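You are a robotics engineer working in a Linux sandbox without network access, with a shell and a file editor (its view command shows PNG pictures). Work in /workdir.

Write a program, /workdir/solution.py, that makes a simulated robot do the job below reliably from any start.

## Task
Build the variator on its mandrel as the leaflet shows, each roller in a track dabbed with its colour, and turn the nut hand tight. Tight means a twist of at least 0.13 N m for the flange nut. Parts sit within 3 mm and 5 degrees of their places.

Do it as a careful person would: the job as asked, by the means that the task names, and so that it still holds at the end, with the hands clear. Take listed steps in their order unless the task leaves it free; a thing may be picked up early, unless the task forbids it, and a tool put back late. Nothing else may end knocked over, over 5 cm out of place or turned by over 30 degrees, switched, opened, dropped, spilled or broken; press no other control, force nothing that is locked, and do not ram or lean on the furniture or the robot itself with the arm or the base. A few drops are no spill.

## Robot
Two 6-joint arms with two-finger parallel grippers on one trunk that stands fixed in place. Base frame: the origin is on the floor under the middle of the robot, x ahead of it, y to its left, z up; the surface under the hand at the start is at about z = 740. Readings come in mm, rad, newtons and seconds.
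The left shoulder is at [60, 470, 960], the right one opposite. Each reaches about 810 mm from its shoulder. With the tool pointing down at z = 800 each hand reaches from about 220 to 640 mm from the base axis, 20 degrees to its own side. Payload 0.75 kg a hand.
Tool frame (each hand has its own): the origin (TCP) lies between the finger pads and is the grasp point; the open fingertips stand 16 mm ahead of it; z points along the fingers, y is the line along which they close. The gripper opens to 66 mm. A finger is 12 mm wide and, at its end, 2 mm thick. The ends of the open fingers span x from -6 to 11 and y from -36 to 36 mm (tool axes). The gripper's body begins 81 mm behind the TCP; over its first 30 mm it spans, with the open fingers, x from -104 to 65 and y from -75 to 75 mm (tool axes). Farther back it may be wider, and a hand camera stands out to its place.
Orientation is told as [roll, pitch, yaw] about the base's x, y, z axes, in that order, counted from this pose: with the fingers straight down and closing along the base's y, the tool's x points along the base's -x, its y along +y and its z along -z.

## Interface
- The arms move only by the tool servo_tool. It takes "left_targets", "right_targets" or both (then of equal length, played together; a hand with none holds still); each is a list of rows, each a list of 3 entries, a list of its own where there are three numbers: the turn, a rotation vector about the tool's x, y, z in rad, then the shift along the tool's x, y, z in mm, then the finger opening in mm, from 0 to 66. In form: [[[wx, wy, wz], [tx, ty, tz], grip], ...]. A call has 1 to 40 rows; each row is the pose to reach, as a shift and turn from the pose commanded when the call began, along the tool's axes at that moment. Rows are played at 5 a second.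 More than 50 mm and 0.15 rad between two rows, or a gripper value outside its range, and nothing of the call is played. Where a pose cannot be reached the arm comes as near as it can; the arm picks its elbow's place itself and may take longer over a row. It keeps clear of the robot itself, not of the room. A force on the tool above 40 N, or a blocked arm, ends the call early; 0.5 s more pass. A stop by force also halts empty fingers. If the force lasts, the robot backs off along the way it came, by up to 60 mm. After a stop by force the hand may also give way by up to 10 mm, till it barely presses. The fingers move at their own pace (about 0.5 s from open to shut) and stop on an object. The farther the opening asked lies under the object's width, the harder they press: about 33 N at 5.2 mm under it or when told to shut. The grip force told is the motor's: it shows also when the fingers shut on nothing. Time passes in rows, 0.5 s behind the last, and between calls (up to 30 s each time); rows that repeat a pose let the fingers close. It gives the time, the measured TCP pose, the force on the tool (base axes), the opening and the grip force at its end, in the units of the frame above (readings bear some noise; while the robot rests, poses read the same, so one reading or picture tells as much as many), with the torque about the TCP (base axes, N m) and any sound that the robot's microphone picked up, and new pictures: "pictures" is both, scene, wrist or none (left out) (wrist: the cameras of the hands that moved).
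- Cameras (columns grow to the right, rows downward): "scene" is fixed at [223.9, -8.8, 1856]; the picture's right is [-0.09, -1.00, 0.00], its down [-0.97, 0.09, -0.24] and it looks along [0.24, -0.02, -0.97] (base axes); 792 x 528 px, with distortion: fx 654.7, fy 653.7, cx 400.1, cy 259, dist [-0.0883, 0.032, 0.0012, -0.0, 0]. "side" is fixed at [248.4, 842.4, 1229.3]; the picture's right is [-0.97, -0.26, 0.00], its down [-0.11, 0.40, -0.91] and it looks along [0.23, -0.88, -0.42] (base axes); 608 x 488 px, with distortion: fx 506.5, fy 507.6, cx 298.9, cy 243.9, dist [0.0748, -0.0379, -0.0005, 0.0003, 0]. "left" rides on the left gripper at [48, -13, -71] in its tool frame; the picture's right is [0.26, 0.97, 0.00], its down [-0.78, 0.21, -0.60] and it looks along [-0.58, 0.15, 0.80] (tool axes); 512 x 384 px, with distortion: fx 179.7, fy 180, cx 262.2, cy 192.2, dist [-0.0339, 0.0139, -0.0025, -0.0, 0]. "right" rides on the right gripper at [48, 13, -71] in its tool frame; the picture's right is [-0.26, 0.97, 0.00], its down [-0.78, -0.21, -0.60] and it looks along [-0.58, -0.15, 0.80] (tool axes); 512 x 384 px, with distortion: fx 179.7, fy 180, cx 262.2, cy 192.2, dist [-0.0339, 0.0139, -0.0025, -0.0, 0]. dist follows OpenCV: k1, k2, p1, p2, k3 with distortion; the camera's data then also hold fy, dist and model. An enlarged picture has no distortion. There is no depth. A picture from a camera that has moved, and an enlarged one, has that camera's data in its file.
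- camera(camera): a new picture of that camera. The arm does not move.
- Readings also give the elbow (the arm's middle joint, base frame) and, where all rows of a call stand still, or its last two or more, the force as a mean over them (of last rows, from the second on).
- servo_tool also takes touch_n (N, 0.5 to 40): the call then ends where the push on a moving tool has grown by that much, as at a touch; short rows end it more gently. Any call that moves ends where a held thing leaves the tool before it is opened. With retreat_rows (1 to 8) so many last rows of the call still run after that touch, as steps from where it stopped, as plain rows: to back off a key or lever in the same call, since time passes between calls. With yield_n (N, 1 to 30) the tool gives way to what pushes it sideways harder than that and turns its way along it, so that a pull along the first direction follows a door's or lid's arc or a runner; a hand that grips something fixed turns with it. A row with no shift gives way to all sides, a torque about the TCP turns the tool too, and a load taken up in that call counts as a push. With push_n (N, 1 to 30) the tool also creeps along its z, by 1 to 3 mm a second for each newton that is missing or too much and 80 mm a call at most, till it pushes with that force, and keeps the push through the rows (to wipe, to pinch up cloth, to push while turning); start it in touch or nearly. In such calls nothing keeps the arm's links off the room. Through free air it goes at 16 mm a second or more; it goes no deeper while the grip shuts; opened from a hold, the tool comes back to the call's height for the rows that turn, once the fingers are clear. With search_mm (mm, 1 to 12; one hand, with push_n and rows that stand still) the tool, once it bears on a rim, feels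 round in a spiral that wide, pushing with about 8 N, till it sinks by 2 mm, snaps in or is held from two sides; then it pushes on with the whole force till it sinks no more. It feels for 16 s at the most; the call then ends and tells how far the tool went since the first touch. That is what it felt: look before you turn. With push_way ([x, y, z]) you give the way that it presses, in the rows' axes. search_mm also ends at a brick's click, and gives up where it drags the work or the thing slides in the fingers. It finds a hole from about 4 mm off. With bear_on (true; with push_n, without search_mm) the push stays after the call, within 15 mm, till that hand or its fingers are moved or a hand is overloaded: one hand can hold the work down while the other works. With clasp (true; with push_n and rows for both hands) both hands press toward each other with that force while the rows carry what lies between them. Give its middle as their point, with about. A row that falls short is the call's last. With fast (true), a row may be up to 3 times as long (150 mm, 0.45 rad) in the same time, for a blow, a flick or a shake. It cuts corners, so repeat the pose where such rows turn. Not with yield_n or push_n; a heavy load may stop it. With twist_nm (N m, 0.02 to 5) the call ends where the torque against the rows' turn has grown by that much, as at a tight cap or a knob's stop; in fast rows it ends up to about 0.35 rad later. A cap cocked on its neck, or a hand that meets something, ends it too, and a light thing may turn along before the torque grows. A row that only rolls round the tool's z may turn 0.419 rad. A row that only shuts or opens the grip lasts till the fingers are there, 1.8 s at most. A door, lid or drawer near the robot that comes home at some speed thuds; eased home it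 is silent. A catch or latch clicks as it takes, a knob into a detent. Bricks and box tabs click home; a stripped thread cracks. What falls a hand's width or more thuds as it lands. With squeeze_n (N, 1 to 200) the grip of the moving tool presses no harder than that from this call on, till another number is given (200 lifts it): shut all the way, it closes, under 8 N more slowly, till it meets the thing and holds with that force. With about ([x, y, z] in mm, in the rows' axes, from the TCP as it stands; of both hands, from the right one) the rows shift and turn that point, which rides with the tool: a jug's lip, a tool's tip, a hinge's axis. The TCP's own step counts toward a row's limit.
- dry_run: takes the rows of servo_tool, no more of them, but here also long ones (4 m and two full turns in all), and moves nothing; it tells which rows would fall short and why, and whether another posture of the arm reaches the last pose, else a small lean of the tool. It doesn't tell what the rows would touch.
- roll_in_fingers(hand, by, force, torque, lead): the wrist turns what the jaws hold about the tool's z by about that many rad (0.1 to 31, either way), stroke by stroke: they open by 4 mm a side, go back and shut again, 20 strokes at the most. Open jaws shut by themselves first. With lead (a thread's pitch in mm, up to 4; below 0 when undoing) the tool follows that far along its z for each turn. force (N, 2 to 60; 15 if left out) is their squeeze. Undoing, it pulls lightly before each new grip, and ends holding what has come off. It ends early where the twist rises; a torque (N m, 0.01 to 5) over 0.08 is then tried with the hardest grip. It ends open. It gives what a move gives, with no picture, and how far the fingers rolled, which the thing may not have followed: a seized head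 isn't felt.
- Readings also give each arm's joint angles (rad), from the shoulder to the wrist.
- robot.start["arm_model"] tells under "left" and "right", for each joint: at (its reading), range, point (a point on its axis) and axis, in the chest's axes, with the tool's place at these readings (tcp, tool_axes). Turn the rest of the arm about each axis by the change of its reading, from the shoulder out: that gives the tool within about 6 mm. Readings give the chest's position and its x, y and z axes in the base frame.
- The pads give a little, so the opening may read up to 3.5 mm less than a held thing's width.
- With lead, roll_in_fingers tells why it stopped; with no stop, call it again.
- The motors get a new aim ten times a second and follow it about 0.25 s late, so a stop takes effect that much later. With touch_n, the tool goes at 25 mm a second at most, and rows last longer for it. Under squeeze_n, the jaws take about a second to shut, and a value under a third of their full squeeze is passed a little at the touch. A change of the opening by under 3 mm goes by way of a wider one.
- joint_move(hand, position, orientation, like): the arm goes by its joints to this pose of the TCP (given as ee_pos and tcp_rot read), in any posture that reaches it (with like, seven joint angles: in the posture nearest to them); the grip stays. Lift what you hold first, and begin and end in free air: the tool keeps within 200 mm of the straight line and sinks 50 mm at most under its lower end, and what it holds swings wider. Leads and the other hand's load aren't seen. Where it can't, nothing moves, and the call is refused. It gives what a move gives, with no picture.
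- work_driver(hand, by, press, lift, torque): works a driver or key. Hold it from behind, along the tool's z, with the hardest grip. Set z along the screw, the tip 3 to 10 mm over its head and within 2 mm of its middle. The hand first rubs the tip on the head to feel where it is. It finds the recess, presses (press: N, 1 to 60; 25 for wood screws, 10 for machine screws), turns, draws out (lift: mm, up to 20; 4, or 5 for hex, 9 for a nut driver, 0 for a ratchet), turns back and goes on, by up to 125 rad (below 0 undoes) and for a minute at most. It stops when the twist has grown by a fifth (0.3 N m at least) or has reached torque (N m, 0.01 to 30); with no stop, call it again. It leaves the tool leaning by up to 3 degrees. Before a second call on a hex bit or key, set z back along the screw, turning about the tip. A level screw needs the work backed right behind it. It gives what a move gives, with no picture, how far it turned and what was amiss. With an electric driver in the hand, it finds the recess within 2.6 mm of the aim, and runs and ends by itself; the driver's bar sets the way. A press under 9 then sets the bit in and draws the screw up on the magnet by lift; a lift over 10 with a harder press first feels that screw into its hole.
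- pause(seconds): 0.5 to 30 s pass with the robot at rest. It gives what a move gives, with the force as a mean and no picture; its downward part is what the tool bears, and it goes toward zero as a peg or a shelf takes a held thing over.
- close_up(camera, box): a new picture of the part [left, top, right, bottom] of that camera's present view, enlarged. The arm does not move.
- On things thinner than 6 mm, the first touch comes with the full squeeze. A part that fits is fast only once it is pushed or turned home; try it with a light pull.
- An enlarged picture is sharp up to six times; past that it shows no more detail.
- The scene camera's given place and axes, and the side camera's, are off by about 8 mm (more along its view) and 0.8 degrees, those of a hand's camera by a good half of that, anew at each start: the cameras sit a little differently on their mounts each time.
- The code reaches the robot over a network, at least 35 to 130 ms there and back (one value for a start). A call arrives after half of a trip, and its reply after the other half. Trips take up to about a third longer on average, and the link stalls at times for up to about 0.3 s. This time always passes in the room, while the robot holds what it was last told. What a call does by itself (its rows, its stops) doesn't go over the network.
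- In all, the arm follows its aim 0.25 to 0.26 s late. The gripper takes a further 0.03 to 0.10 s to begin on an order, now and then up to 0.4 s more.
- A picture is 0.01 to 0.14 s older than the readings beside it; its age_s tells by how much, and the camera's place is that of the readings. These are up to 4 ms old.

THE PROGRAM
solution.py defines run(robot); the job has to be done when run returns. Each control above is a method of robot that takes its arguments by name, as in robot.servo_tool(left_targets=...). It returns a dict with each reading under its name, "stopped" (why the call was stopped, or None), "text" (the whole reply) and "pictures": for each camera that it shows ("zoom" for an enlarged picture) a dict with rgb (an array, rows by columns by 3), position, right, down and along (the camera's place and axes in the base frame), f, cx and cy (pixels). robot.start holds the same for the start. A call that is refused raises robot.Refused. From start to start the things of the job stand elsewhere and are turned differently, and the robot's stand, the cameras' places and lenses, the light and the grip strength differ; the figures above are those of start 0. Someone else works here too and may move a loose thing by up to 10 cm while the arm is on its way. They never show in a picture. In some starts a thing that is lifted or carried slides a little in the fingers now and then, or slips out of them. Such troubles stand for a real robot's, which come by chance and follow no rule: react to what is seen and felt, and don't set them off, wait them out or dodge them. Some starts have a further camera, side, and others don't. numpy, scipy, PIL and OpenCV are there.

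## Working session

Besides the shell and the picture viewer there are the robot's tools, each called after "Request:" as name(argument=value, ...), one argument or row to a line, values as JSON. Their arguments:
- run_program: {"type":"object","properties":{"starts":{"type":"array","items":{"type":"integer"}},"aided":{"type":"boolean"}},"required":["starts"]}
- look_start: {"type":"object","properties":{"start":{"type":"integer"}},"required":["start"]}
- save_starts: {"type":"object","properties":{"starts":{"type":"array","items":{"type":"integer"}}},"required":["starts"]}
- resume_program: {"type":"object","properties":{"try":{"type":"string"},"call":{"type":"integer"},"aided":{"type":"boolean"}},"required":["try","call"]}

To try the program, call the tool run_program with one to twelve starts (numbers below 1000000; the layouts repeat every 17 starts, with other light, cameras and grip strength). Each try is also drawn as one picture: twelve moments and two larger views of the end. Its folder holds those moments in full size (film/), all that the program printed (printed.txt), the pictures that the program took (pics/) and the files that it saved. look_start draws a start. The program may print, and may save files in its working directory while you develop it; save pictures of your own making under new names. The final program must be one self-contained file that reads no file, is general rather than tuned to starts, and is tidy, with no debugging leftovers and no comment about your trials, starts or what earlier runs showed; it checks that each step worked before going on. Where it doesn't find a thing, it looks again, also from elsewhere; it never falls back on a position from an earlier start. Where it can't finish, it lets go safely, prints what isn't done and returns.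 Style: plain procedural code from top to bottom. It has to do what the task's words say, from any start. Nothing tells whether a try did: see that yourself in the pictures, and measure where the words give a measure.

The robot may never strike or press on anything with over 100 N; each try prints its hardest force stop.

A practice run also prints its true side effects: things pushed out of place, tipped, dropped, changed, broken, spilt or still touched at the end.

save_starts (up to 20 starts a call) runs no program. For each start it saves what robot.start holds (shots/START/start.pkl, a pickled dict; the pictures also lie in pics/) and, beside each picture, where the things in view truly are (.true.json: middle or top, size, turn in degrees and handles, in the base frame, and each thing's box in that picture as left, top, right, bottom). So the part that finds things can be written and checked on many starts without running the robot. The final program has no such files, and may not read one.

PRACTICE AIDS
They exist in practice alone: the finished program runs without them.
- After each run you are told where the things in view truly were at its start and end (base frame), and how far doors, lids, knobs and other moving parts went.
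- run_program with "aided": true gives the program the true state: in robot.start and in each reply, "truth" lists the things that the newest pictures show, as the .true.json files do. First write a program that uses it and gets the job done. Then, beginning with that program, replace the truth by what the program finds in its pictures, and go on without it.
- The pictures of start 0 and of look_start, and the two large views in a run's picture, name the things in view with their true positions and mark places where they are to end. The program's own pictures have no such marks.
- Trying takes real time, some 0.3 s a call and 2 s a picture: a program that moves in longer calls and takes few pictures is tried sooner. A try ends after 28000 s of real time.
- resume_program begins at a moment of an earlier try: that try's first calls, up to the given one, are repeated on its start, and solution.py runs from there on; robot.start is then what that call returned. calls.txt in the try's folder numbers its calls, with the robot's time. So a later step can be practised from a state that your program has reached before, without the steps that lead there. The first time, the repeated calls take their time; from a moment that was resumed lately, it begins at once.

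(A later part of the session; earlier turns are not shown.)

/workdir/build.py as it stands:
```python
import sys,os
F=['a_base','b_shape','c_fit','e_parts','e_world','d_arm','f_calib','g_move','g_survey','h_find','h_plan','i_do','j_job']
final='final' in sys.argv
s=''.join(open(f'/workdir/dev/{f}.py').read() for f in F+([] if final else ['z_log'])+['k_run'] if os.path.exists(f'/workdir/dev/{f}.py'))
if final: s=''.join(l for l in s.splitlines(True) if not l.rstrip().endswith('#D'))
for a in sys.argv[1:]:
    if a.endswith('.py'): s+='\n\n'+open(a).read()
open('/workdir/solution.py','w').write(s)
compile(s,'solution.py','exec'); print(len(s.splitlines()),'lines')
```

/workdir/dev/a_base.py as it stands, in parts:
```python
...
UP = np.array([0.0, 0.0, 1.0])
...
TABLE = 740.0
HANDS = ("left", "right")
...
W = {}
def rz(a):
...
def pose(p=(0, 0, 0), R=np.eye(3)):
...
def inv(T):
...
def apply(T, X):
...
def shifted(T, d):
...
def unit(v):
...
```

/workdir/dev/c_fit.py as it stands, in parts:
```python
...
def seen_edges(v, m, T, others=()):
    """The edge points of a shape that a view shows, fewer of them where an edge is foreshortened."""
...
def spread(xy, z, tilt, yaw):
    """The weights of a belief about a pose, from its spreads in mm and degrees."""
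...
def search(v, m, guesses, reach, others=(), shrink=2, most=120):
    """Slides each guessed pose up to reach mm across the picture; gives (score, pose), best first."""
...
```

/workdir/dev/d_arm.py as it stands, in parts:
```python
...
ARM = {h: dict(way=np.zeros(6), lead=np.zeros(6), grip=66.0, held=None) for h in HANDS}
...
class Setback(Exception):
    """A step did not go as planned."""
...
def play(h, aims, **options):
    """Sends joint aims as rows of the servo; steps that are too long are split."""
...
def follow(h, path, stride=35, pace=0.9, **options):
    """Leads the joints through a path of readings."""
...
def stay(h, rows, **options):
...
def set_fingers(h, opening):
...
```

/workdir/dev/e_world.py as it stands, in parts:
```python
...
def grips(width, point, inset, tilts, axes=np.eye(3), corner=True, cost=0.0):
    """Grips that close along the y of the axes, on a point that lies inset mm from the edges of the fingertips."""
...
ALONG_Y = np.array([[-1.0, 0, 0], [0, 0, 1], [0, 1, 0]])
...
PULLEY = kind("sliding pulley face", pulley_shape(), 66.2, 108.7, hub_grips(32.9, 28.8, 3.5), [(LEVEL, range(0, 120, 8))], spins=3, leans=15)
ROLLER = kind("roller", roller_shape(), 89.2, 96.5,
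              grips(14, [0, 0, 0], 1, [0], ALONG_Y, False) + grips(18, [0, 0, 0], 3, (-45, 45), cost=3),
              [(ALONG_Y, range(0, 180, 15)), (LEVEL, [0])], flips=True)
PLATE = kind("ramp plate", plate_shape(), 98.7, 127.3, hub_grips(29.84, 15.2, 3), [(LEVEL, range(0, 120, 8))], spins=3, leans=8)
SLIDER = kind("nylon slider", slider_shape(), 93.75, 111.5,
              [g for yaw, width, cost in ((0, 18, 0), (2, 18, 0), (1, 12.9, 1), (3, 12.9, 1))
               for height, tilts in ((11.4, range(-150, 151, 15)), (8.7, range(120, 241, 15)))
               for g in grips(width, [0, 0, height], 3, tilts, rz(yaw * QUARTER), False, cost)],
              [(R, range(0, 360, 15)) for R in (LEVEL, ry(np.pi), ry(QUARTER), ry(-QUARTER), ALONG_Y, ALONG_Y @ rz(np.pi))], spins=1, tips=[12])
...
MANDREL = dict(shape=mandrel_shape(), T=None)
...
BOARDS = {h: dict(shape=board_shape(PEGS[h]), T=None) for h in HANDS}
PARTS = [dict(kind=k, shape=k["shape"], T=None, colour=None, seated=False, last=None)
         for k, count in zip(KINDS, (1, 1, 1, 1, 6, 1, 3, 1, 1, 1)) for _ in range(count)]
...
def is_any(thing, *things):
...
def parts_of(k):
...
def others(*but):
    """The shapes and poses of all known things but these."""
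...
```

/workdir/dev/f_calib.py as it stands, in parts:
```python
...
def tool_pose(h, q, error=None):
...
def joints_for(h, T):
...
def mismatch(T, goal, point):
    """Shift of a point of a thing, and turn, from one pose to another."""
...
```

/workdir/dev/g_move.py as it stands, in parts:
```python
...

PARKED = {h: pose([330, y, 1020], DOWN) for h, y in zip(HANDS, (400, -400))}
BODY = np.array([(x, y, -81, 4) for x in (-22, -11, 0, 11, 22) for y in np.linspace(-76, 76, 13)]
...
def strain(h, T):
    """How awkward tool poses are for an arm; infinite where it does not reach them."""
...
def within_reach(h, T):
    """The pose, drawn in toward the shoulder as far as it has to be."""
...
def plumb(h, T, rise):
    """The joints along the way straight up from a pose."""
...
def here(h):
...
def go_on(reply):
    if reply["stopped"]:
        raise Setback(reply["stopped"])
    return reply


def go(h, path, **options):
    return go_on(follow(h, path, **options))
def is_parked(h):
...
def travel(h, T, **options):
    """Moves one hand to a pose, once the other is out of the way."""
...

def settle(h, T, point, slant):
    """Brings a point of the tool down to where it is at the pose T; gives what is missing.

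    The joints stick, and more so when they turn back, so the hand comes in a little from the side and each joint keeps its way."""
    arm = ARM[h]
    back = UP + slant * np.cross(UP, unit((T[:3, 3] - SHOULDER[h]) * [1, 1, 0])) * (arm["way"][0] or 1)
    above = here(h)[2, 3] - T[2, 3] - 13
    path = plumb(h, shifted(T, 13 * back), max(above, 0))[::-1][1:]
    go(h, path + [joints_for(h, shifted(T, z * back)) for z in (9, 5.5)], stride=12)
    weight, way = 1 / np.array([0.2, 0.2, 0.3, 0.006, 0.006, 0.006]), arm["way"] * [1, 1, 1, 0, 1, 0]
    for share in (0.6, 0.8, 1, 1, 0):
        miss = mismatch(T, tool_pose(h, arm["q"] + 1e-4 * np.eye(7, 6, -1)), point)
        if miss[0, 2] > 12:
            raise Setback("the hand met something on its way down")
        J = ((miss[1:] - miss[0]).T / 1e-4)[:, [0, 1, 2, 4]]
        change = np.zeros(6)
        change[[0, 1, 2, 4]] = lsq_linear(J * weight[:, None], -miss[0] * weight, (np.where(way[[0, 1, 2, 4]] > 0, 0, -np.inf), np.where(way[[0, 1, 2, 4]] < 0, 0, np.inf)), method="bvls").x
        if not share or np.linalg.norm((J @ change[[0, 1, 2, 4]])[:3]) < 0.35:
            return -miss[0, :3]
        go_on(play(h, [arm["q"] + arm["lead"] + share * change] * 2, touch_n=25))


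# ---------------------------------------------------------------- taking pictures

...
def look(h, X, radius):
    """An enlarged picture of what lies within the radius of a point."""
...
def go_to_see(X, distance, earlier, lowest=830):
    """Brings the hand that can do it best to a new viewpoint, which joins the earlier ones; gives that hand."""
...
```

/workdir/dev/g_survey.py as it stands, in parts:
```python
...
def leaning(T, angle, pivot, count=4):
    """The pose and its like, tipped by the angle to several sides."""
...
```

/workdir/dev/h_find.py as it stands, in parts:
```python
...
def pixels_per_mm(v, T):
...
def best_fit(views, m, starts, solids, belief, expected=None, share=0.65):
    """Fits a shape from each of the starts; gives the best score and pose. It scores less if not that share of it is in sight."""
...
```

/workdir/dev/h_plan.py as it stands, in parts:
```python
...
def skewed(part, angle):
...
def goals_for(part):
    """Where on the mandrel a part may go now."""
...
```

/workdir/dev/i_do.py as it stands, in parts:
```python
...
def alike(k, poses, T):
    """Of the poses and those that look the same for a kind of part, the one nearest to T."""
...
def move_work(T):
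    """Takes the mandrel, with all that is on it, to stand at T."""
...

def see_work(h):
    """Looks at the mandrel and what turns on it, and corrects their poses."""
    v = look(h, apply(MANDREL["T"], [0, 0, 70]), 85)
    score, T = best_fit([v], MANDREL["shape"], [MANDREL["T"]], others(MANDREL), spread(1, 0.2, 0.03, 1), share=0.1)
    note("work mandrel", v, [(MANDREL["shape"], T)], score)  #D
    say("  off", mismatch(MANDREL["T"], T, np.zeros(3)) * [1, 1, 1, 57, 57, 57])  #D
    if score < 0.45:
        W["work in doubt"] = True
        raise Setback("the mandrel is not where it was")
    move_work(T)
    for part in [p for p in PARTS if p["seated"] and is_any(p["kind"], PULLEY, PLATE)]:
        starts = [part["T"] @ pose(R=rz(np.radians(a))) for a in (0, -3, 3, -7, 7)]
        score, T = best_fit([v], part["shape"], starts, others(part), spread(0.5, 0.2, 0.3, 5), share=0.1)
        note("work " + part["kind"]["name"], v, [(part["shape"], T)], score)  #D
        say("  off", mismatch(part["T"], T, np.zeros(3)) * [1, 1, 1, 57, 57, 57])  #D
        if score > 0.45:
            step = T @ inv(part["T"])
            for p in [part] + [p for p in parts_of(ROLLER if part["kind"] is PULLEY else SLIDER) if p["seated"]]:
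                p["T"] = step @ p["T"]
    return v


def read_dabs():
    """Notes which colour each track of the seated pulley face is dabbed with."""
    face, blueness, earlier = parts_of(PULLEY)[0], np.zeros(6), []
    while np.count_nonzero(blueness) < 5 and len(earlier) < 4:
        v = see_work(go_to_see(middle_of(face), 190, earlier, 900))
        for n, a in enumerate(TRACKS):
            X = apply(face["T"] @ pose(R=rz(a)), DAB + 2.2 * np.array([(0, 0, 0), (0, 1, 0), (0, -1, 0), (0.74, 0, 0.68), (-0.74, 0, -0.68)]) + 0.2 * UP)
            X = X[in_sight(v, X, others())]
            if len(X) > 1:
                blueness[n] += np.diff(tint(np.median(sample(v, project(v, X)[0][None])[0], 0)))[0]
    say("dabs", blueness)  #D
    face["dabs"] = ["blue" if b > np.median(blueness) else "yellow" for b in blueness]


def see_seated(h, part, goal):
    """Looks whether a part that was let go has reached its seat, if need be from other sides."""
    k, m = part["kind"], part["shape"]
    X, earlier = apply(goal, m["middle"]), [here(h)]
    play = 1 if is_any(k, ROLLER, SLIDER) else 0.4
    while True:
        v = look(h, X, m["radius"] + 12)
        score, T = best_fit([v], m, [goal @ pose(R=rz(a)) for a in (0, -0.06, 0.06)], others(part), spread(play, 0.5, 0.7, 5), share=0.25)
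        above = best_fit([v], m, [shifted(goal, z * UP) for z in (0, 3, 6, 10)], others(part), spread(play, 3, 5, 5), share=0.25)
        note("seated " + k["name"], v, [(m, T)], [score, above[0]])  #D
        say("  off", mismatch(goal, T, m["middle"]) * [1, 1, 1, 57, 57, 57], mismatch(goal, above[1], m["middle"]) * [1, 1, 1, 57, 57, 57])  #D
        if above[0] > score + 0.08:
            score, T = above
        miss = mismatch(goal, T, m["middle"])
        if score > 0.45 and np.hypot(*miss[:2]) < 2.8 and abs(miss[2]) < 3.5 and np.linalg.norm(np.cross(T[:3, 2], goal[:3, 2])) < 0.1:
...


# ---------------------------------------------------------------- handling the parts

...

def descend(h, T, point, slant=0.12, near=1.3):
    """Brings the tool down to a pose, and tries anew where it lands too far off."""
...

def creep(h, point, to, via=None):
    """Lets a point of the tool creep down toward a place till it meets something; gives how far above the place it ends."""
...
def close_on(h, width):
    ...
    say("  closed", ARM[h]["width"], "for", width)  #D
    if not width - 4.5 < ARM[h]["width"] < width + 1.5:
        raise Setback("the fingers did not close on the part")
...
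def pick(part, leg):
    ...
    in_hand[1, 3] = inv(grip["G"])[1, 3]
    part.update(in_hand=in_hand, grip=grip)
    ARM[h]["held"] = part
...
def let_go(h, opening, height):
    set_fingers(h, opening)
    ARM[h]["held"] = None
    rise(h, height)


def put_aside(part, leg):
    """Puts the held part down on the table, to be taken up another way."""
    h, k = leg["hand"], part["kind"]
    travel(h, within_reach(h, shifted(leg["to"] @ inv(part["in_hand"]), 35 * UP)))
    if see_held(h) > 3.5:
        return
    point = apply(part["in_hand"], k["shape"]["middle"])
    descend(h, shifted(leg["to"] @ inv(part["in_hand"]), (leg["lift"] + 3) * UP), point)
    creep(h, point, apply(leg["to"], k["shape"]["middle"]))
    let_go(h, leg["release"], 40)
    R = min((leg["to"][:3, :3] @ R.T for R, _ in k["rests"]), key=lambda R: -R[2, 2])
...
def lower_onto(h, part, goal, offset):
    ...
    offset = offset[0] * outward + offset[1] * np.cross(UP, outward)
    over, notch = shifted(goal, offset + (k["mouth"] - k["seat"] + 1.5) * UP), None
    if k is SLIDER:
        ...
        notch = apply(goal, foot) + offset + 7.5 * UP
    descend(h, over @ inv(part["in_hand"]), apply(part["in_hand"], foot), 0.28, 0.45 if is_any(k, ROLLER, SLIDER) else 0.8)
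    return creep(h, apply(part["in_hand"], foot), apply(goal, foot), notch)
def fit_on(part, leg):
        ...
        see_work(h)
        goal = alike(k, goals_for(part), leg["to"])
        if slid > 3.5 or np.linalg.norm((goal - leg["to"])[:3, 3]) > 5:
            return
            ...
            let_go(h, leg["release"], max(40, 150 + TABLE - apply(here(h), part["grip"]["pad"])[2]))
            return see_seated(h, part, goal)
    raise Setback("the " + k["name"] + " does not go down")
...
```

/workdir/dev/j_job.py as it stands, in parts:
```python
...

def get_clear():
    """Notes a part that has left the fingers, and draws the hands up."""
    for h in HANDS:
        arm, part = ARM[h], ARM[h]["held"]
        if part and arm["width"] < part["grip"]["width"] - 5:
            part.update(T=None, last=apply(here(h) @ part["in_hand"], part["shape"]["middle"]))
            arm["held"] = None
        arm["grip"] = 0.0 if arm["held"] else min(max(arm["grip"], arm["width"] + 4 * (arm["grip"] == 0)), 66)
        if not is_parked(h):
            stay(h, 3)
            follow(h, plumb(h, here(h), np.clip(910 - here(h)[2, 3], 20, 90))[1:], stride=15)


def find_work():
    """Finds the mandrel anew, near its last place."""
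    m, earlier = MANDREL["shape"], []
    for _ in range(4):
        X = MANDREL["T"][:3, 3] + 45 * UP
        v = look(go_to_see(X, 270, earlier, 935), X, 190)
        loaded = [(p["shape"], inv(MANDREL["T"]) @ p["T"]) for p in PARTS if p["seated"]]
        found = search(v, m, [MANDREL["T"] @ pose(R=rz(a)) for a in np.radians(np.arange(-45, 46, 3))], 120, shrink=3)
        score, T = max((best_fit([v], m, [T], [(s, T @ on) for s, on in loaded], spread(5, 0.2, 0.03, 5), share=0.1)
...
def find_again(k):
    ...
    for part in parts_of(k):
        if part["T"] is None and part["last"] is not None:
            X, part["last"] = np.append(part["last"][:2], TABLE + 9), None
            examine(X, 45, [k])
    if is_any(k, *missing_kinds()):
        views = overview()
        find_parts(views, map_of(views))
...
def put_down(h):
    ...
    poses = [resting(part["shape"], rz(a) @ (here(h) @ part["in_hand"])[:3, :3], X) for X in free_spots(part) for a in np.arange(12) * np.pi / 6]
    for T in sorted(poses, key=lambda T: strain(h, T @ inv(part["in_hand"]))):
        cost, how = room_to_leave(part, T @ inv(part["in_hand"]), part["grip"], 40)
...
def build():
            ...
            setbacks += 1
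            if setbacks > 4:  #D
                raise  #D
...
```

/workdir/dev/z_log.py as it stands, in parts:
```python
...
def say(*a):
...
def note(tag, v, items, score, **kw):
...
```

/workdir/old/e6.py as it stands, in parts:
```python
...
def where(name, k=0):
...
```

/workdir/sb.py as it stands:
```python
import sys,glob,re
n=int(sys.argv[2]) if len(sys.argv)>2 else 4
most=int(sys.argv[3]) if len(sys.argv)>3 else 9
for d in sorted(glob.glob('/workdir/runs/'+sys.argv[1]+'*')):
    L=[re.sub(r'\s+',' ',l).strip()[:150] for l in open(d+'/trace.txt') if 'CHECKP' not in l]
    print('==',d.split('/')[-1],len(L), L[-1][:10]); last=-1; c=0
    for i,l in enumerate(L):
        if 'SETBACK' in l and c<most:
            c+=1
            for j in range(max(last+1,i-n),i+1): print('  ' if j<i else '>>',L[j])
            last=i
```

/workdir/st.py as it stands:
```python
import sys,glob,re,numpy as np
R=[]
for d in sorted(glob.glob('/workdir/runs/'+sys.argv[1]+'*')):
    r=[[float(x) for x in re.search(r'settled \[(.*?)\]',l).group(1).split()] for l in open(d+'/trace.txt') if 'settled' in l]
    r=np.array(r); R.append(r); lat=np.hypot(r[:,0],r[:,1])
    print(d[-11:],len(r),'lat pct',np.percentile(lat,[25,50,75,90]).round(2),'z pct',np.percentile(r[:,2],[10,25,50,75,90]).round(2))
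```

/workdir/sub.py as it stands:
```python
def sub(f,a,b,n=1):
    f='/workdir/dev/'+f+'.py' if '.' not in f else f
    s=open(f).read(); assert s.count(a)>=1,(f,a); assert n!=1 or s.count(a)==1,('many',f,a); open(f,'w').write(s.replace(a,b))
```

View /workdir/pics/m.png

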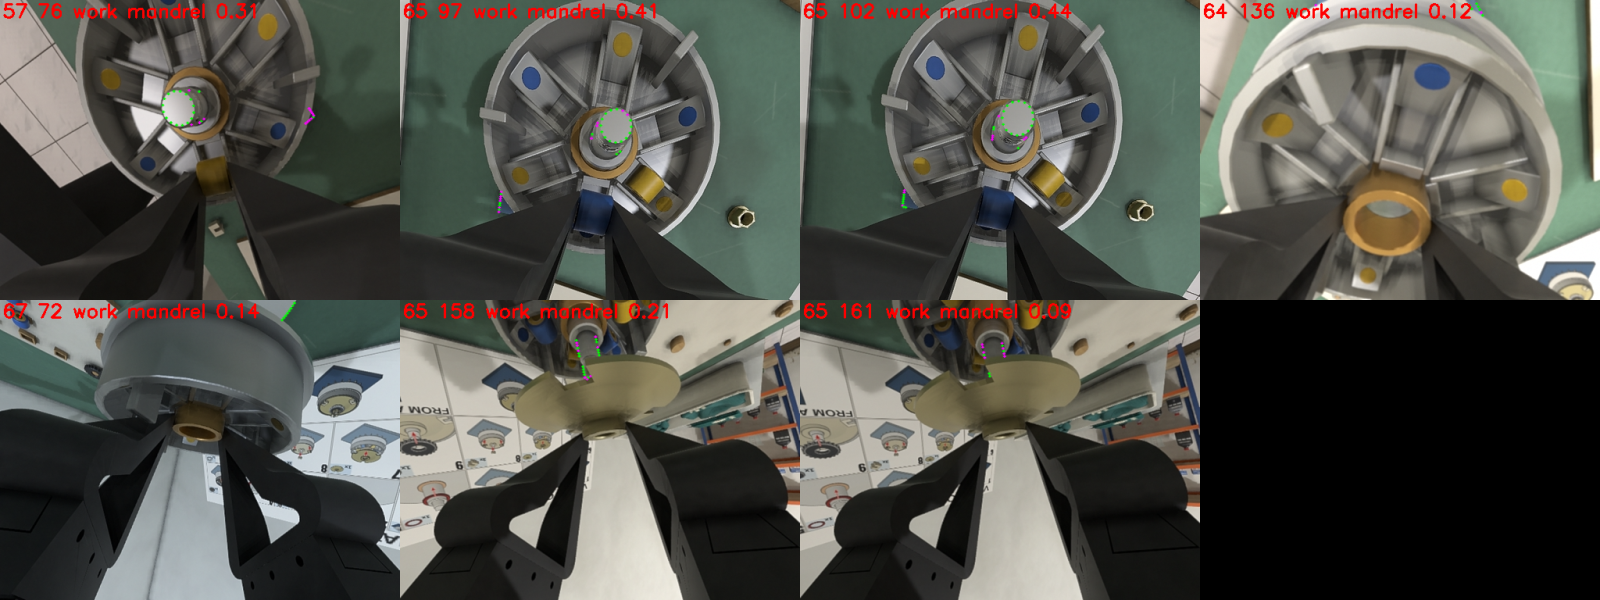

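```bash
cd /workdir
python3 - <<'E'
from sub import sub
def cut(f,a,b,new):
    s=open('dev/'+f+'.py').read(); i=s.index(a); j=s.index(b,i); open('dev/'+f+'.py','w').write(s[:i]+new+s[j:])
open('sub.py','a').write('''
def cut(f,a,b,new):
    f='/workdir/dev/'+f+'.py'; s=open(f).read(); i=s.index(a); j=s.index(b,i) if b else len(s); open(f,'w').write(s[:i]+new+s[j:])
''')
cut('g_move','def settle(','# ---------------------------------------------------------------- taking pictures','''def settle(h, T, point):
    """Brings a point of the tool down to where it is at the pose T; gives what is missing.

    The joints stick, and more so when they turn back, so each keeps its way through the last two steps."""
    arm, goal = ARM[h], joints_for(h, T)
    step = goal - joints_for(h, shifted(T, 5 * UP))
    way = np.where(np.abs(step) > 0.002, np.sign(step), np.where(arm["way"] < 0, -1, 1))
    step[MAIN] = (way * np.maximum(np.abs(step), LEAST_STEP))[MAIN]
    aside = np.array([0.003 * way[0], 0, 0, 0, 0, 0])
    path = plumb(h, shifted(T, 20 * UP), max(here(h)[2, 3] - T[2, 3] - 20, 0))[-2:0:-1]
    go(h, [q - 2 * aside for q in path] + [goal - 4 * step - 2 * aside, goal - 2 * step - aside], stride=12)
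    weight, aimed = 1 / np.array([0.2, 0.2, 0.3, 0.01, 0.01, 0.01]), arm["q"]
    for target in (tool_pose(h, goal - step * [0, 1, 1, 1, 1, 1]), T):
        miss = mismatch(target, tool_pose(h, aimed + 1e-4 * np.eye(7, 6, -1)), point)
        if miss[0, 2] > 10:
            raise Setback("the hand met something on its way down")
        J, change = ((miss[1:] - miss[0]).T / 1e-4)[:, MAIN], np.zeros(6)
        bounds = np.where(way[MAIN] > 0, 0, -np.inf), np.where(way[MAIN] < 0, 0, np.inf)
        change[MAIN] = lsq_linear(J * weight[:, None], -miss[0] * weight, bounds, method="bvls").x
        go_on(play(h, [arm["q"] + arm["lead"] + change] * 2, touch_n=25))
        aimed = (aimed + change + arm["q"]) / 2
    return mismatch(here(h), T, point)[:3]


''')
sub('g_move','''PARKED = {''','''MAIN, LEAST_STEP = [0, 1, 2, 4], np.array([0, 5, 5, 0, 5, 0]) / 1000
PARKED = {''')
sub('g_move','''        raise Setback(reply["stopped"])
    return reply
''','''        raise Setback(reply["stopped"])
    if any(arm["held"] and arm["width"] < arm["held"]["width"] - 2 for arm in ARM.values()):
        raise Setback("a part slipped in the fingers")
    return reply
''')
cut('i_do','def see_work(','def read_dabs','''def see_work(h):
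    """Looks at the mandrel and what turns on it, and corrects the poses of those that are in sight."""
    v, scores = look(h, apply(MANDREL["T"], [0, 0, 70]), 85), []
    for thing in [MANDREL] + [p for p in PARTS if p["seated"] and is_any(p["kind"], PULLEY, PLATE)]:
        m, solids = thing["shape"], others(thing)
        if len(seen_edges(v, m, thing["T"], solids)[0]) < 60:
            continue
        if thing is MANDREL:
            score, T = best_fit([v], m, [thing["T"]], solids, spread(1, 0.2, 0.03, 1), share=0)
        else:
            score, T = best_fit([v], m, [thing["T"] @ pose(R=rz(a)) for a in np.radians([0, -3, 3, -7, 7])], solids, spread(0.6, 0.2, 0.3, 5), share=0)
        note("work " + thing.get("kind", dict(name="mandrel"))["name"], v, [(m, T)], score)  #D
        say("  off", mismatch(thing["T"], T, np.zeros(3)) * [1, 1, 1, 57, 57, 57])  #D
        scores.append(score)
        if score > 0.45 and thing is MANDREL:
            move_work(T)
        elif score > 0.45:
            off = (T - MANDREL["T"])[:3, 3] * [1, 1, 0]
            move_work(shifted(MANDREL["T"], unit(off) * max(np.linalg.norm(off) - 0.8, 0)))
            step = T @ inv(thing["T"])
            for p in [thing] + [p for p in parts_of(ROLLER if thing["kind"] is PULLEY else SLIDER) if p["seated"]]:
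                p["T"] = step @ p["T"]
    if max(scores, default=1) < 0.45:
        W["work in doubt"] = True
        raise Setback("the mandrel is not where it was")
    return v


''')
cut('i_do','def see_seated(','# ---------------------------------------------------------------- handling','''def is_home(k, T, goal):
    miss = mismatch(goal, alike(k, T, goal), k["shape"]["middle"])
    askew = np.linalg.norm(miss[3:] if k is SLIDER else np.cross(T[:3, 2], goal[:3, 2]))
    return np.hypot(*miss[:2]) < 3 and abs(miss[2]) < 3.2 and askew < 0.12


def see_seated(h, part, felt):
    """Looks whether a part has reached its seat. One look will do if the hand has felt it go down, else it takes two sides."""
    k, m = part["kind"], part["shape"]
    goal, part["goal"], part["T"] = part["goal"], None, None
    earlier, views = [here(h)], []
    for n in range(3):
        if n or not felt:
            h = go_to_see(apply(goal, m["middle"]), 130 + m["radius"], earlier)
        if is_any(k, ROLLER, SLIDER):
            see_work(h)
            goal = alike(k, goals_for(part), goal)
        X, solids = apply(goal, m["middle"]), others(part)
        views.insert(0, look(h, X, m["radius"] + (12 if felt and not n else 35)))
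        shrink, score = int(np.clip(pixels_per_mm(views[0], goal) * 0.6, 1, 6)), 0
        if felt:
            starts = [goal @ pose(R=rz(a)) for a in (0, -0.06, 0.06)]
            starts += [T for _, T in search(views[0], m, starts[:1], 2.5, solids, shrink)]
            score, T = best_fit(views[:1], m, starts, solids, spread(1, 1, 0.7, 5), share=0.25)
        if n and not (score > 0.45 and is_home(k, T, goal)):
            guesses = [L for z in np.arange(0, k["mouth"] - k["seat"] + 5, 4) for L in leaning(shifted(goal, z * UP), 0.3, X + z * UP)]
            starts = [goal] + [T for _, T in search(views[0], m, guesses, 10, solids, shrink)[:6]]
            score, T = best_fit(views, m, starts, solids, spread(3, 3, 8, 15), share=0.25)
            part["T"] = T if score > 0.55 else None
        if score:  #D
            note("seated " + k["name"], views[0], [(m, T)], score)  #D
            say("  off", mismatch(goal, T, m["middle"]) * [1, 1, 1, 57, 57, 57])  #D
        if score > 0.45 and is_home(k, T, goal):
            return part.update(T=T, seated=True, last=None)
    raise Setback("the " + k["name"] + " is not in its seat")


''')
cut('i_do','def descend(','def creep','''def descend(h, T, point, near=1.3):
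    """Brings the tool down to a pose, and tries anew where it lands too far off."""
    for n in range(5):
        miss = settle(h, T, point)
        say("  settled", miss)  #D
        if miss[2] < -3:
            raise Setback("the hand met something on its way down")
        if np.hypot(*miss[:2]) < near + 0.15 * n and abs(miss[2]) < 1.5 + 0.15 * n:
            return


''')
sub('i_do','width + 1.5:','width + 2.5:')
sub('i_do','part.update(in_hand=in_hand, grip=grip)','part.update(in_hand=in_hand, grip=grip, width=ARM[h]["width"], origin=skewed(part, leg["skew"]))')
sub('i_do','''    descend(h, shifted(leg["to"] @ inv(part["in_hand"]), (leg["lift"] + 3) * UP), point)
    creep(h, point, apply(leg["to"], k["shape"]["middle"]))
''','''    descend(h, shifted(leg["to"] @ inv(part["in_hand"]), (leg["lift"] + 1.3) * UP), point, 2.5)
''')
sub('i_do','(k["mouth"] - k["seat"] + 1.5) * UP','(k["mouth"] - k["seat"] + 2.5) * UP')
sub('i_do','foot), 0.28, 0.45 if is_any(k, ROLLER, SLIDER) else 0.8)','foot), 0.6 if is_any(k, ROLLER, SLIDER) else 1)')
sub('i_do','''    h, k = leg["hand"], part["kind"]
    for offset in''','''    h, k = leg["hand"], part["kind"]
    part["goal"] = leg["to"]
    for offset in''')
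sub('i_do','''        goal = alike(k, goals_for(part), leg["to"])
        if slid''','''        goal = part["goal"] = alike(k, goals_for(part), leg["to"])
        if slid''')
sub('i_do','return see_seated(h, part, goal)','''part["last"] = goal[:3, 3]
            return see_seated(h, part, True)''')
sub('i_do','''    set_fingers(h, opening)
    ARM[h]["held"] = None
''','''    ARM[h]["held"] = None
    set_fingers(h, opening)
''')
sub('i_do','''    h, k = leg["hand"], part["kind"]
    travel(h, within_reach(h, shifted(leg["to"] @ inv(part["in_hand"]), 35 * UP)))''','''    h, k = leg["hand"], part["kind"]
    part["goal"] = None
    travel(h, within_reach(h, shifted(leg["to"] @ inv(part["in_hand"]), 35 * UP)))''')
sub('e_world','seated=False, last=None)','seated=False, last=None, goal=None)')
sub('e_world','grips(14, [0, 0, 0], 1, [0], ALONG_Y, False)','grips(14, [0, 0, 0], -1, [0], ALONG_Y, False)')
cut('j_job','def get_clear','def find_work','''def get_clear():
    """Notes a part that has left the fingers, and draws the hands up."""
    for h in HANDS:
        arm, part = ARM[h], ARM[h]["held"]
        if is_parked(h) and not part:
            continue
        stay(h, 3)
        tips = apply(here(h), [3.7, 0, 15.2])
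        on_work = MANDREL["T"] is not None and np.linalg.norm((tips - MANDREL["T"][:3, 3])[:2]) < 25 and tips[2] < TABLE + 138
        if part and arm["width"] < (part["width"] - 2 if on_work else 1.5):
            part.update(T=None, last=tips)
            arm["held"] = None
            set_fingers(h, part["width"] + 3)
        elif part:
            part["width"] = arm["width"]
        elif arm["grip"] == 0:
            set_fingers(h, arm["width"] + 6)
        follow(h, plumb(h, here(h), np.clip(TABLE + 170 - tips[2], 20, 100))[1:], stride=15)


''')
sub('j_job','''        if part["T"] is None and part["last"] is not None:
            X, part["last"] = np.append(part["last"][:2], TABLE + 9), None
''','''        if part["T"] is None and part["last"] is not None:
            if part["goal"] is not None and np.linalg.norm((part["last"] - MANDREL["T"][:3, 3])[:2]) < 70:
                return see_seated(HANDS[is_parked("left")], part, False)
            X, part["last"] = np.append(part["last"][:2], TABLE + 9), None
''')
sub('j_job','''    for T in sorted(poses, key=lambda T: strain(h, T @ inv(part["in_hand"]))):''','''    for T in sorted(poses, key=lambda T: strain(h, T @ inv(part["in_hand"]))) + [part["origin"]]:''')
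sub('j_job','if setbacks > 4:  #D','if setbacks > 5:  #D')
E
python3 build.py
```

```text
2121 lines
```

Request:
run_program(
  starts=[70,71,74,76,80,81],
)

```text
start 70: the program ran to its end; ended at 546 s after 366 calls; force stops 0; side effects: none; picture: runs/029_start70/film.png
truly, at the start (base frame, mm): variator mandrel middle [430.0, 78.0, 809.0], turned -97.0 degrees; copper shim middle [266.0, 398.0, 758.0], turned -89.0 degrees; pulley boss middle [267.0, 125.0, 763.0], turned 73.0 degrees; red restrictor ring middle [269.0, 258.0, 759.0], turned -89.0 degrees; sliding pulley face middle [480.0, 325.0, 771.0], turned 170.0 degrees; yellow roller middle [285.0, -113.0, 758.0], turned -176.0 degrees; blue roller middle [330.0, -109.0, 758.0], turned -176.0 degrees; yellow roller middle [289.0, -161.0, 758.0], turned -176.0 degrees; blue roller middle [334.0, -157.0, 758.0], turned -176.0 degrees; yellow roller middle [293.0, -208.0, 758.0], turned -176.0 degrees; blue roller middle [337.0, -205.0, 758.0], turned -176.0 degrees; ramp plate middle [434.0, -129.0, 764.0], turned -86.0 degrees; nylon slider middle [266.0, -337.0, 747.0], turned 61.0 degrees; nylon slider middle [569.0, -120.0, 747.0], turned -69.0 degrees; nylon slider middle [583.0, -271.0, 747.0], turned 87.0 degrees; starter gear middle [445.0, -239.0, 758.0], turned -86.0 degrees
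truly, at the end (base frame, mm): variator mandrel middle [430.0, 77.0, 809.0], turned -97.0 degrees; copper shim middle [430.0, 78.0, 802.0], turned -61.0 degrees; pulley boss middle [431.0, 78.0, 826.0], turned 82.0 degrees; red restrictor ring middle [430.0, 78.0, 805.0], turned 91.0 degrees; sliding pulley face middle [431.0, 78.0, 829.0], turned 24.0 degrees; yellow roller middle [448.0, 102.0, 829.0], turned -126.0 degrees; blue roller middle [419.0, 105.0, 829.0], turned -66.0 degrees; yellow roller middle [401.0, 81.0, 829.0], turned -6.0 degrees; blue roller middle [288.0, 47.0, 749.0], turned 148.0 degrees; yellow roller middle [293.0, -208.0, 758.0], turned -176.0 degrees; blue roller middle [337.0, -205.0, 758.0], turned -176.0 degrees; ramp plate middle [434.0, -129.0, 764.0], turned -86.0 degrees; nylon slider middle [266.0, -337.0, 747.0], turned 61.0 degrees; nylon slider middle [569.0, -120.0, 747.0], turned -69.0 degrees; nylon slider middle [583.0, -271.0, 747.0], turned 87.0 degrees; starter gear middle [445.0, -239.0, 758.0], turned -86.0 degrees
Stopped: the mandrel was not found again
Not done: roller, roller, roller, ramp plate, nylon slider, nylon slider, nylon slider, starter gear, washer, flange nut, tightening the nut

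start 71: the program ran to its end; ended at 623 s after 376 calls; force stops 0; side effects: none; picture: runs/029_start71/film.png
truly, at the start (base frame, mm): variator mandrel middle [376.0, 126.0, 809.0], turned -177.0 degrees; copper shim middle [370.0, 460.0, 758.0], turned -98.0 degrees; pulley boss middle [422.0, 319.0, 772.0], turned -45.0 degrees; red restrictor ring middle [351.0, 321.0, 759.0], turned -98.0 degrees; sliding pulley face middle [526.0, 409.0, 771.0], turned 167.0 degrees; yellow roller middle [339.0, -77.0, 758.0], turned 4.0 degrees; blue roller middle [383.0, -74.0, 758.0], turned 4.0 degrees; yellow roller middle [342.0, -125.0, 758.0], turned 4.0 degrees; blue roller middle [387.0, -122.0, 758.0], turned 4.0 degrees; yellow roller middle [345.0, -173.0, 758.0], turned 4.0 degrees; blue roller middle [390.0, -170.0, 758.0], turned 4.0 degrees; ramp plate middle [612.0, -226.0, 755.0], turned 89.0 degrees; nylon slider middle [267.0, -74.0, 747.0], turned 152.0 degrees; nylon slider middle [459.0, 13.0, 747.0], turned 78.0 degrees; nylon slider middle [442.0, -38.0, 756.0], turned 13.0 degrees; starter gear middle [499.0, -204.0, 758.0], turned -86.0 degrees
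truly, at the end (base frame, mm): variator mandrel middle [376.0, 126.0, 809.0], turned -177.0 degrees; copper shim middle [376.0, 126.0, 802.0], turned -151.0 degrees; pulley boss middle [376.0, 126.0, 826.0], turned -110.0 degrees; red restrictor ring middle [376.0, 126.0, 805.0], turned -151.0 degrees; sliding pulley face middle [376.0, 126.0, 829.0], turned 32.0 degrees; yellow roller middle [390.0, 152.0, 829.0], turned 62.0 degrees; blue roller middle [361.0, 151.0, 829.0], turned -58.0 degrees; yellow roller middle [391.0, 101.0, 829.0], turned -58.0 degrees; blue roller middle [428.0, -332.0, 749.0], turned 30.0 degrees; yellow roller middle [346.0, 125.0, 829.0], turned 5.0 degrees; blue roller middle [390.0, -170.0, 758.0], turned 4.0 degrees; ramp plate middle [612.0, -226.0, 755.0], turned 89.0 degrees; nylon slider middle [267.0, -74.0, 747.0], turned 152.0 degrees; nylon slider middle [459.0, 13.0, 747.0], turned 78.0 degrees; nylon slider middle [442.0, -38.0, 756.0], turned 13.0 degrees; starter gear middle [499.0, -204.0, 758.0], turned -86.0 degrees
Stopped: no way to take the roller
Not done: roller, roller, ramp plate, nylon slider, nylon slider, nylon slider, starter gear, washer, flange nut, tightening the nut

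start 74: the program ran to its end; ended at 754 s after 482 calls; force stops 0; side effects: none; picture: runs/029_start74/film.png
truly, at the start (base frame, mm): variator mandrel middle [351.0, 91.0, 809.0], turned 110.0 degrees; copper shim middle [353.0, 382.0, 758.0], turned -90.0 degrees; pulley boss middle [384.0, 454.0, 763.0], turned 106.0 degrees; red restrictor ring middle [353.0, 242.0, 759.0], turned -90.0 degrees; sliding pulley face middle [553.0, 301.0, 771.0], turned 139.0 degrees; yellow roller middle [348.0, -118.0, 758.0], turned 180.0 degrees; blue roller middle [393.0, -118.0, 758.0], turned 180.0 degrees; yellow roller middle [348.0, -166.0, 758.0], turned 180.0 degrees; blue roller middle [393.0, -166.0, 758.0], turned 180.0 degrees; yellow roller middle [348.0, -214.0, 758.0], turned 180.0 degrees; blue roller middle [393.0, -214.0, 758.0], turned 180.0 degrees; ramp plate middle [621.0, -295.0, 754.0], turned 128.0 degrees; nylon slider middle [384.0, -329.0, 747.0], turned 13.0 degrees; nylon slider middle [299.0, -42.0, 747.0], turned 6.0 degrees; nylon slider middle [420.0, -67.0, 747.0], turned -95.0 degrees; starter gear middle [498.0, -256.0, 758.0], turned -90.0 degrees
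truly, at the end (base frame, mm): variator mandrel middle [351.0, 91.0, 809.0], turned 110.0 degrees; copper shim middle [352.0, 91.0, 802.0], turned -123.0 degrees; pulley boss middle [351.0, 91.0, 826.0], turned 28.0 degrees; red restrictor ring middle [352.0, 91.0, 805.0], turned -122.0 degrees; sliding pulley face middle [351.0, 91.0, 829.0], turned 37.0 degrees; yellow roller middle [322.0, 87.0, 829.0], turned 6.0 degrees; blue roller middle [333.0, 114.0, 829.0], turned -53.0 degrees; yellow roller middle [363.0, 119.0, 829.0], turned -113.0 degrees; blue roller middle [381.0, 94.0, 829.0], turned 6.0 degrees; yellow roller middle [369.0, 67.0, 829.0], turned -54.0 degrees; blue roller middle [339.0, 64.0, 829.0], turned 65.0 degrees; ramp plate middle [502.0, -388.0, 749.0], turned 90.0 degrees; nylon slider middle [384.0, -329.0, 747.0], turned 13.0 degrees; nylon slider middle [299.0, -42.0, 747.0], turned 6.0 degrees; nylon slider middle [420.0, -67.0, 747.0], turned -95.0 degrees; starter gear middle [498.0, -256.0, 758.0], turned -90.0 degrees
Stopped: the mandrel was not found again
Not done: ramp plate, nylon slider, nylon slider, nylon slider, starter gear, washer, flange nut, tightening the nut

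start 76: the program ran to its end; ended at 792 s after 530 calls; force stops 0; side effects: none; picture: runs/029_start76/film.png
truly, at the start (base frame, mm): variator mandrel middle [377.0, 86.0, 809.0], turned -75.0 degrees; copper shim middle [353.0, 382.0, 758.0], turned -90.0 degrees; pulley boss middle [312.0, 464.0, 763.0], turned 138.0 degrees; red restrictor ring middle [353.0, 242.0, 759.0], turned -90.0 degrees; sliding pulley face middle [563.0, 218.0, 771.0], turned -88.0 degrees; yellow roller middle [348.0, -118.0, 758.0], turned 180.0 degrees; blue roller middle [393.0, -118.0, 758.0], turned 180.0 degrees; yellow roller middle [348.0, -166.0, 758.0], turned 180.0 degrees; blue roller middle [393.0, -166.0, 758.0], turned 180.0 degrees; yellow roller middle [348.0, -214.0, 758.0], turned 180.0 degrees; blue roller middle [393.0, -214.0, 758.0], turned 180.0 degrees; ramp plate middle [628.0, -274.0, 754.0], turned -52.0 degrees; nylon slider middle [413.0, -61.0, 747.0], turned 23.0 degrees; nylon slider middle [286.0, -219.0, 747.0], turned 94.0 degrees; nylon slider middle [476.0, -349.0, 747.0], turned 142.0 degrees; starter gear middle [498.0, -256.0, 758.0], turned -90.0 degrees
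truly, at the end (base frame, mm): variator mandrel middle [377.0, 86.0, 809.0], turned -75.0 degrees; copper shim middle [377.0, 86.0, 802.0], turned -110.0 degrees; pulley boss middle [377.0, 86.0, 826.0], turned 147.0 degrees; red restrictor ring middle [378.0, 86.0, 805.0], turned -68.0 degrees; sliding pulley face middle [378.0, 86.0, 829.0], turned -33.0 degrees; yellow roller middle [408.0, 85.0, 829.0], turned 177.0 degrees; blue roller middle [392.0, 60.0, 829.0], turned 117.0 degrees; yellow roller middle [361.0, 60.0, 829.0], turned -123.0 degrees; blue roller middle [347.0, 87.0, 829.0], turned 175.0 degrees; yellow roller middle [364.0, 113.0, 829.0], turned 117.0 degrees; blue roller middle [454.0, -189.0, 758.0], turned -148.0 degrees; ramp plate middle [628.0, -274.0, 754.0], turned -52.0 degrees; nylon slider middle [413.0, -61.0, 747.0], turned 23.0 degrees; nylon slider middle [286.0, -219.0, 747.0], turned 94.0 degrees; nylon slider middle [476.0, -349.0, 747.0], turned 142.0 degrees; starter gear middle [498.0, -256.0, 758.0], turned -90.0 degrees
Stopped: the mandrel was not found again
Not done: roller, ramp plate, nylon slider, nylon slider, nylon slider, starter gear, washer, flange nut, tightening the nut

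start 80: the program ran to its end; ended at 625 s after 408 calls; force stops 0; side effects: none; picture: runs/029_start80/film.png
truly, at the start (base frame, mm): variator mandrel middle [330.0, 91.0, 809.0], turned -6.0 degrees; copper shim middle [367.0, 386.0, 758.0], turned -92.0 degrees; pulley boss middle [520.0, 399.0, 772.0], turned -4.0 degrees; red restrictor ring middle [362.0, 246.0, 759.0], turned -92.0 degrees; sliding pulley face middle [525.0, 219.0, 771.0], turned -161.0 degrees; yellow roller middle [332.0, -151.0, 758.0], turned -179.0 degrees; blue roller middle [377.0, -150.0, 758.0], turned -179.0 degrees; yellow roller middle [333.0, -199.0, 758.0], turned -179.0 degrees; blue roller middle [378.0, -198.0, 758.0], turned -179.0 degrees; yellow roller middle [334.0, -247.0, 758.0], turned -179.0 degrees; blue roller middle [379.0, -246.0, 758.0], turned -179.0 degrees; ramp plate middle [341.0, -389.0, 749.0], turned 15.0 degrees; nylon slider middle [286.0, -6.0, 747.0], turned -31.0 degrees; nylon slider middle [567.0, -233.0, 756.0], turned -114.0 degrees; nylon slider middle [603.0, -22.0, 747.0], turned 140.0 degrees; starter gear middle [484.0, -287.0, 758.0], turned -89.0 degrees
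truly, at the end (base frame, mm): variator mandrel middle [330.0, 91.0, 809.0], turned -6.0 degrees; copper shim middle [330.0, 91.0, 802.0], turned -138.0 degrees; pulley boss middle [330.0, 91.0, 826.0], turned -52.0 degrees; red restrictor ring middle [330.0, 91.0, 805.0], turned -138.0 degrees; sliding pulley face middle [330.0, 91.0, 829.0], turned 94.0 degrees; yellow roller middle [313.0, 115.0, 829.0], turned -54.0 degrees; blue roller middle [300.0, 88.0, 829.0], turned 4.0 degrees; yellow roller middle [360.0, 93.0, 829.0], turned 3.0 degrees; blue roller middle [346.0, 66.0, 829.0], turned -56.0 degrees; blue roller middle [436.0, -213.0, 758.0], turned -150.0 degrees; ramp plate middle [341.0, -389.0, 749.0], turned 15.0 degrees; nylon slider middle [286.0, -6.0, 747.0], turned -31.0 degrees; nylon slider middle [566.0, -233.0, 756.0], turned -114.0 degrees; nylon slider middle [603.0, -22.0, 747.0], turned 140.0 degrees; starter gear middle [484.0, -287.0, 758.0], turned -89.0 degrees; crank washer middle [544.0, -286.0, 758.0], turned -89.0 degrees
Stopped: the mandrel was not found again
Not done: roller, ramp plate, nylon slider, nylon slider, nylon slider, starter gear, washer, flange nut, tightening the nut

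start 81: the program ran to its end; ended at 797 s after 514 calls; force stops 0; side effects: none; picture: runs/029_start81/film.png
truly, at the start (base frame, mm): variator mandrel middle [358.0, 22.0, 809.0], turned 1.0 degrees; copper shim middle [381.0, 330.0, 758.0], turned -101.0 degrees; pulley boss middle [413.0, 234.0, 772.0], turned 172.0 degrees; red restrictor ring middle [353.0, 193.0, 759.0], turned -101.0 degrees; sliding pulley face middle [550.0, 175.0, 771.0], turned 56.0 degrees; yellow roller middle [347.0, -152.0, 758.0], turned 172.0 degrees; blue roller middle [391.0, -158.0, 758.0], turned 172.0 degrees; yellow roller middle [340.0, -199.0, 758.0], turned 172.0 degrees; blue roller middle [384.0, -206.0, 758.0], turned 172.0 degrees; yellow roller middle [333.0, -247.0, 758.0], turned 172.0 degrees; blue roller middle [377.0, -253.0, 758.0], turned 172.0 degrees; ramp plate middle [488.0, -201.0, 764.0], turned -98.0 degrees; nylon slider middle [631.0, -281.0, 747.0], turned -13.0 degrees; nylon slider middle [411.0, -277.0, 756.0], turned 29.0 degrees; nylon slider middle [564.0, -288.0, 756.0], turned -177.0 degrees; starter gear middle [475.0, -310.0, 758.0], turned -98.0 degrees
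truly, at the end (base frame, mm): variator mandrel middle [358.0, 22.0, 809.0], turned 1.0 degrees; copper shim middle [358.0, 22.0, 802.0], turned -119.0 degrees; pulley boss middle [358.0, 22.0, 826.0], turned -175.0 degrees; red restrictor ring middle [358.0, 22.0, 805.0], turned 134.0 degrees; sliding pulley face middle [358.0, 22.0, 829.0], turned 35.0 degrees; yellow roller middle [329.0, 20.0, 829.0], turned 5.0 degrees; blue roller middle [346.0, -5.0, 829.0], turned -115.0 degrees; yellow roller middle [376.0, -3.0, 829.0], turned 125.0 degrees; blue roller middle [388.0, 25.0, 829.0], turned 5.0 degrees; yellow roller middle [499.0, -72.0, 749.0], turned -150.0 degrees; blue roller middle [341.0, 47.0, 829.0], turned 125.0 degrees; ramp plate middle [488.0, -201.0, 764.0], turned -99.0 degrees; nylon slider middle [631.0, -281.0, 747.0], turned -13.0 degrees; nylon slider middle [411.0, -277.0, 756.0], turned 29.0 degrees; nylon slider middle [564.0, -288.0, 756.0], turned -177.0 degrees; starter gear middle [475.0, -310.0, 758.0], turned -99.0 degrees
Stopped: the hand met something on its way down
Not done: roller, ramp plate, nylon slider, nylon slider, nylon slider, starter gear, washer, flange nut, tightening the nut
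```

```bash
cd /workdir; python3 st.py 029; python3 sb.py 029 3 4
```

```text
029_start70 34 lat pct [0.56 0.99 1.24 1.77] z pct [-2.88 -0.95 -0.3   0.29  0.91]
029_start71 28 lat pct [0.44 0.64 1.14 1.78] z pct [-1.41 -0.53 -0.22  0.51  1.52]
029_start74 44 lat pct [0.61 0.9  1.41 2.  ] z pct [-0.71 -0.37  0.18  0.77  1.65]
029_start76 52 lat pct [0.67 1.05 1.37 1.81] z pct [-1.09 -0.58 -0.12  0.59  1.34]
029_start80 38 lat pct [0.56 0.87 1.23 2.09] z pct [-1.23 -0.23  0.22  0.88  1.91]
029_start81 41 lat pct [0.68 0.95 1.29 1.66] z pct [-1.9  -1.18 -0.39  0.28  1.45]
== 029_start70 285 363 537 se
   191 280 work sliding pulley face v77 0.78
   191 280 off [ 0.06 -0.39 -0.08 0.09 0.01 -0.15]
   194 284 settled [-1.28 0.88 -4.15]
>> 194 284 SETBACK the hand met something on its way down
   199 289 work sliding pulley face v79 0.76
   199 289 off [-0. 0.03 -0.14 -0.05 0.01 0.04]
   202 293 settled [-1.57 -2.67 -4.16]
>> 202 293 SETBACK the hand met something on its way down
   207 298 work sliding pulley face v81 0.77
   207 298 off [-0.01 -0. 0.09 0.01 0.05 -0.02]
   210 302 settled [-1.07 -0.6 -3.04]
>> 210 302 SETBACK the hand met something on its way down
   319 451 work sliding pulley face v105 0.3
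   319 451 off [-0.49 0.87 0.15 0.01 -0.12 -3.4 ]
   322 455 settled [-0.76 -1.41 -3.54]
>> 322 455 SETBACK the hand met something on its way down
== 029_start71 294 373 612 SE
   344 530 off [-0.43 -2.28 -0.06 -0. -0.02 -0.64]
   344 530 work sliding pulley face v116 0.2
   344 530 off [-0.17 0.77 0.07 0.18 0.24 1.09]
>> 344 530 SETBACK the mandrel is not where it was
   354 556 off [-0.93 -0. 0.21 -0. -0.01 -0.79]
   354 556 work sliding pulley face v119 0.17
   354 556 off [0.45 1.03 0.08 0.06 0.2 3.3 ]
>> 354 556 SETBACK the mandrel is not where it was
   362 578 slid [ 0.11 0.09 -0.31 1.04 -0.08 -0.62] width 12.8
   365 582 settled [0.66 0.25 0.51]
   367 585 MOVE roller None inf 0 None
>> 367 585 SETBACK no way to take the roller
   369 595 MOVE roller None inf 0 None
>> 369 595 SETBACK no way to take the roller
== 029_start74 356 479 747 se
   223 321 work sliding pulley face v86 0.7
   223 321 off [-0.15 0.04 -0.15 0.18 -0.02 0.18]
   226 324 settled [-0.85 -1.45 -3.26]
>> 226 324 SETBACK the hand met something on its way down
   419 622 slid [ 0.03 -0. 0.04 0. 0.1 0.03] width 29.5
   420 622 work sliding pulley face v127 0.45
   420 622 off [-0.97 1.52 -0.93 0.44 0.35 0.56]
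>> 420 622 SETBACK the mandrel is not where it was
   433 655 slid [ 0.08 -0.02 -0.03 0.01 -0.01 0.02] width 29.5
   434 655 work sliding pulley face v132 0.26
   434 655 off [ 1.02 -0.26 -0.01 -0.14 -0.14 2.42]
>> 434 655 SETBACK the mandrel is not where it was
   441 671 find work v134 0.44
   443 677 find work v135 0.47
   445 683 find work v136 0.47
>> 445 683 SETBACK the mandrel was not found again
== 029_start76 360 527 784 se
   213 315 off [ 0.18 0.03 -0.02 -0. -0.09 -0.4 ]
   216 319 settled [-0.62 -1.08 -0.27]
   219 322 settled [ 0.39 -0.45 -3.19]
>> 219 322 SETBACK the hand met something on its way down
   417 607 off [ 1.2 -2.02 0.32 1.34 -0.11 1.97]
   417 607 MOVE roller right 15.48 1 26
   420 617 loose roller v120 0.35
>> 420 617 SETBACK the roller is not where it was
   483 685 slid [-0.78 -0.19 1.82 -0.15 -3.77 0.15] width 12.6
   484 685 work sliding pulley face v160 0.31
   484 685 off [-1.03 -0.86 -0.22 0.12 0.38 1.65]
>> 484 685 SETBACK the mandrel is not where it was
   493 713 slid [ 0.99 0.36 -2.06 -0.87 1.55 -1.01] width 12.6
   494 713 work sliding pulley face v163 0.18
   494 713 off [-0.5 -0.12 0.01 -0.02 -0.1 0.31]
>> 494 713 SETBACK the mandrel is not where it was
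== 029_start80 309 405 617 se
   269 394 off [ 0.08 -0.22 -0.09 0. -0.02 0.01]
   272 398 settled [0.25 2.05 3.1 ]
   275 402 settled [ 0.19 0.59 -3.12]
>> 275 402 SETBACK the hand met something on its way down
   280 408 work sliding pulley face v98 0.71
   280 408 off [-0.05 0.04 -0.12 0.12 0.02 -0.06]
   283 411 settled [-0.89 -0.57 -3.29]
>> 283 411 SETBACK the hand met something on its way down
   359 523 slid [-0.24 -0.23 0.24 2.95 0.43 1.12] width 12.8
   360 523 work sliding pulley face v114 0.25
   360 523 off [ 0.33 -0.51 0.46 -0.36 -0.44 0.1 ]
>> 360 523 SETBACK the mandrel is not where it was
   367 541 find work v116 0.41
   369 547 find work v117 0.32
   371 552 find work v118 0.34
>> 371 552 SETBACK the mandrel was not found again
== 029_start81 345 511 787 SE
   273 442 PUT sliding pulley face left True 10.21 0 40.9
   275 446 held sliding pulley face v126 0.69
   275 446 slid [-0.01 -0.06 -0.12 0.04 0.04 0.05] width 32.6
>> 277 448 SETBACK the hand met something on its way down
   327 517 work sliding pulley face v141 0.72
   327 517 off [-0.17 0.26 -0.08 0.11 0.08 0.29]
   330 521 settled [-1.19 0.5 -4.48]
>> 330 521 SETBACK the hand met something on its way down
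   385 593 work sliding pulley face v155 0.77
   385 593 off [-0.24 0.34 0.13 -0.09 -0.22 -0.29]
   388 597 settled [-1.21 -0.87 -4.01]
>> 388 597 SETBACK the hand met something on its way down
   448 691 slid [-0.25 0.02 0.51 0.03 37.29 -0.75] width 12.6
   449 691 work sliding pulley face v169 0.38
   449 691 off [-0.02 -0.46 0.1 0.01 -0.02 0.14]
>> 449 691 SETBACK the mandrel is not where it was
```

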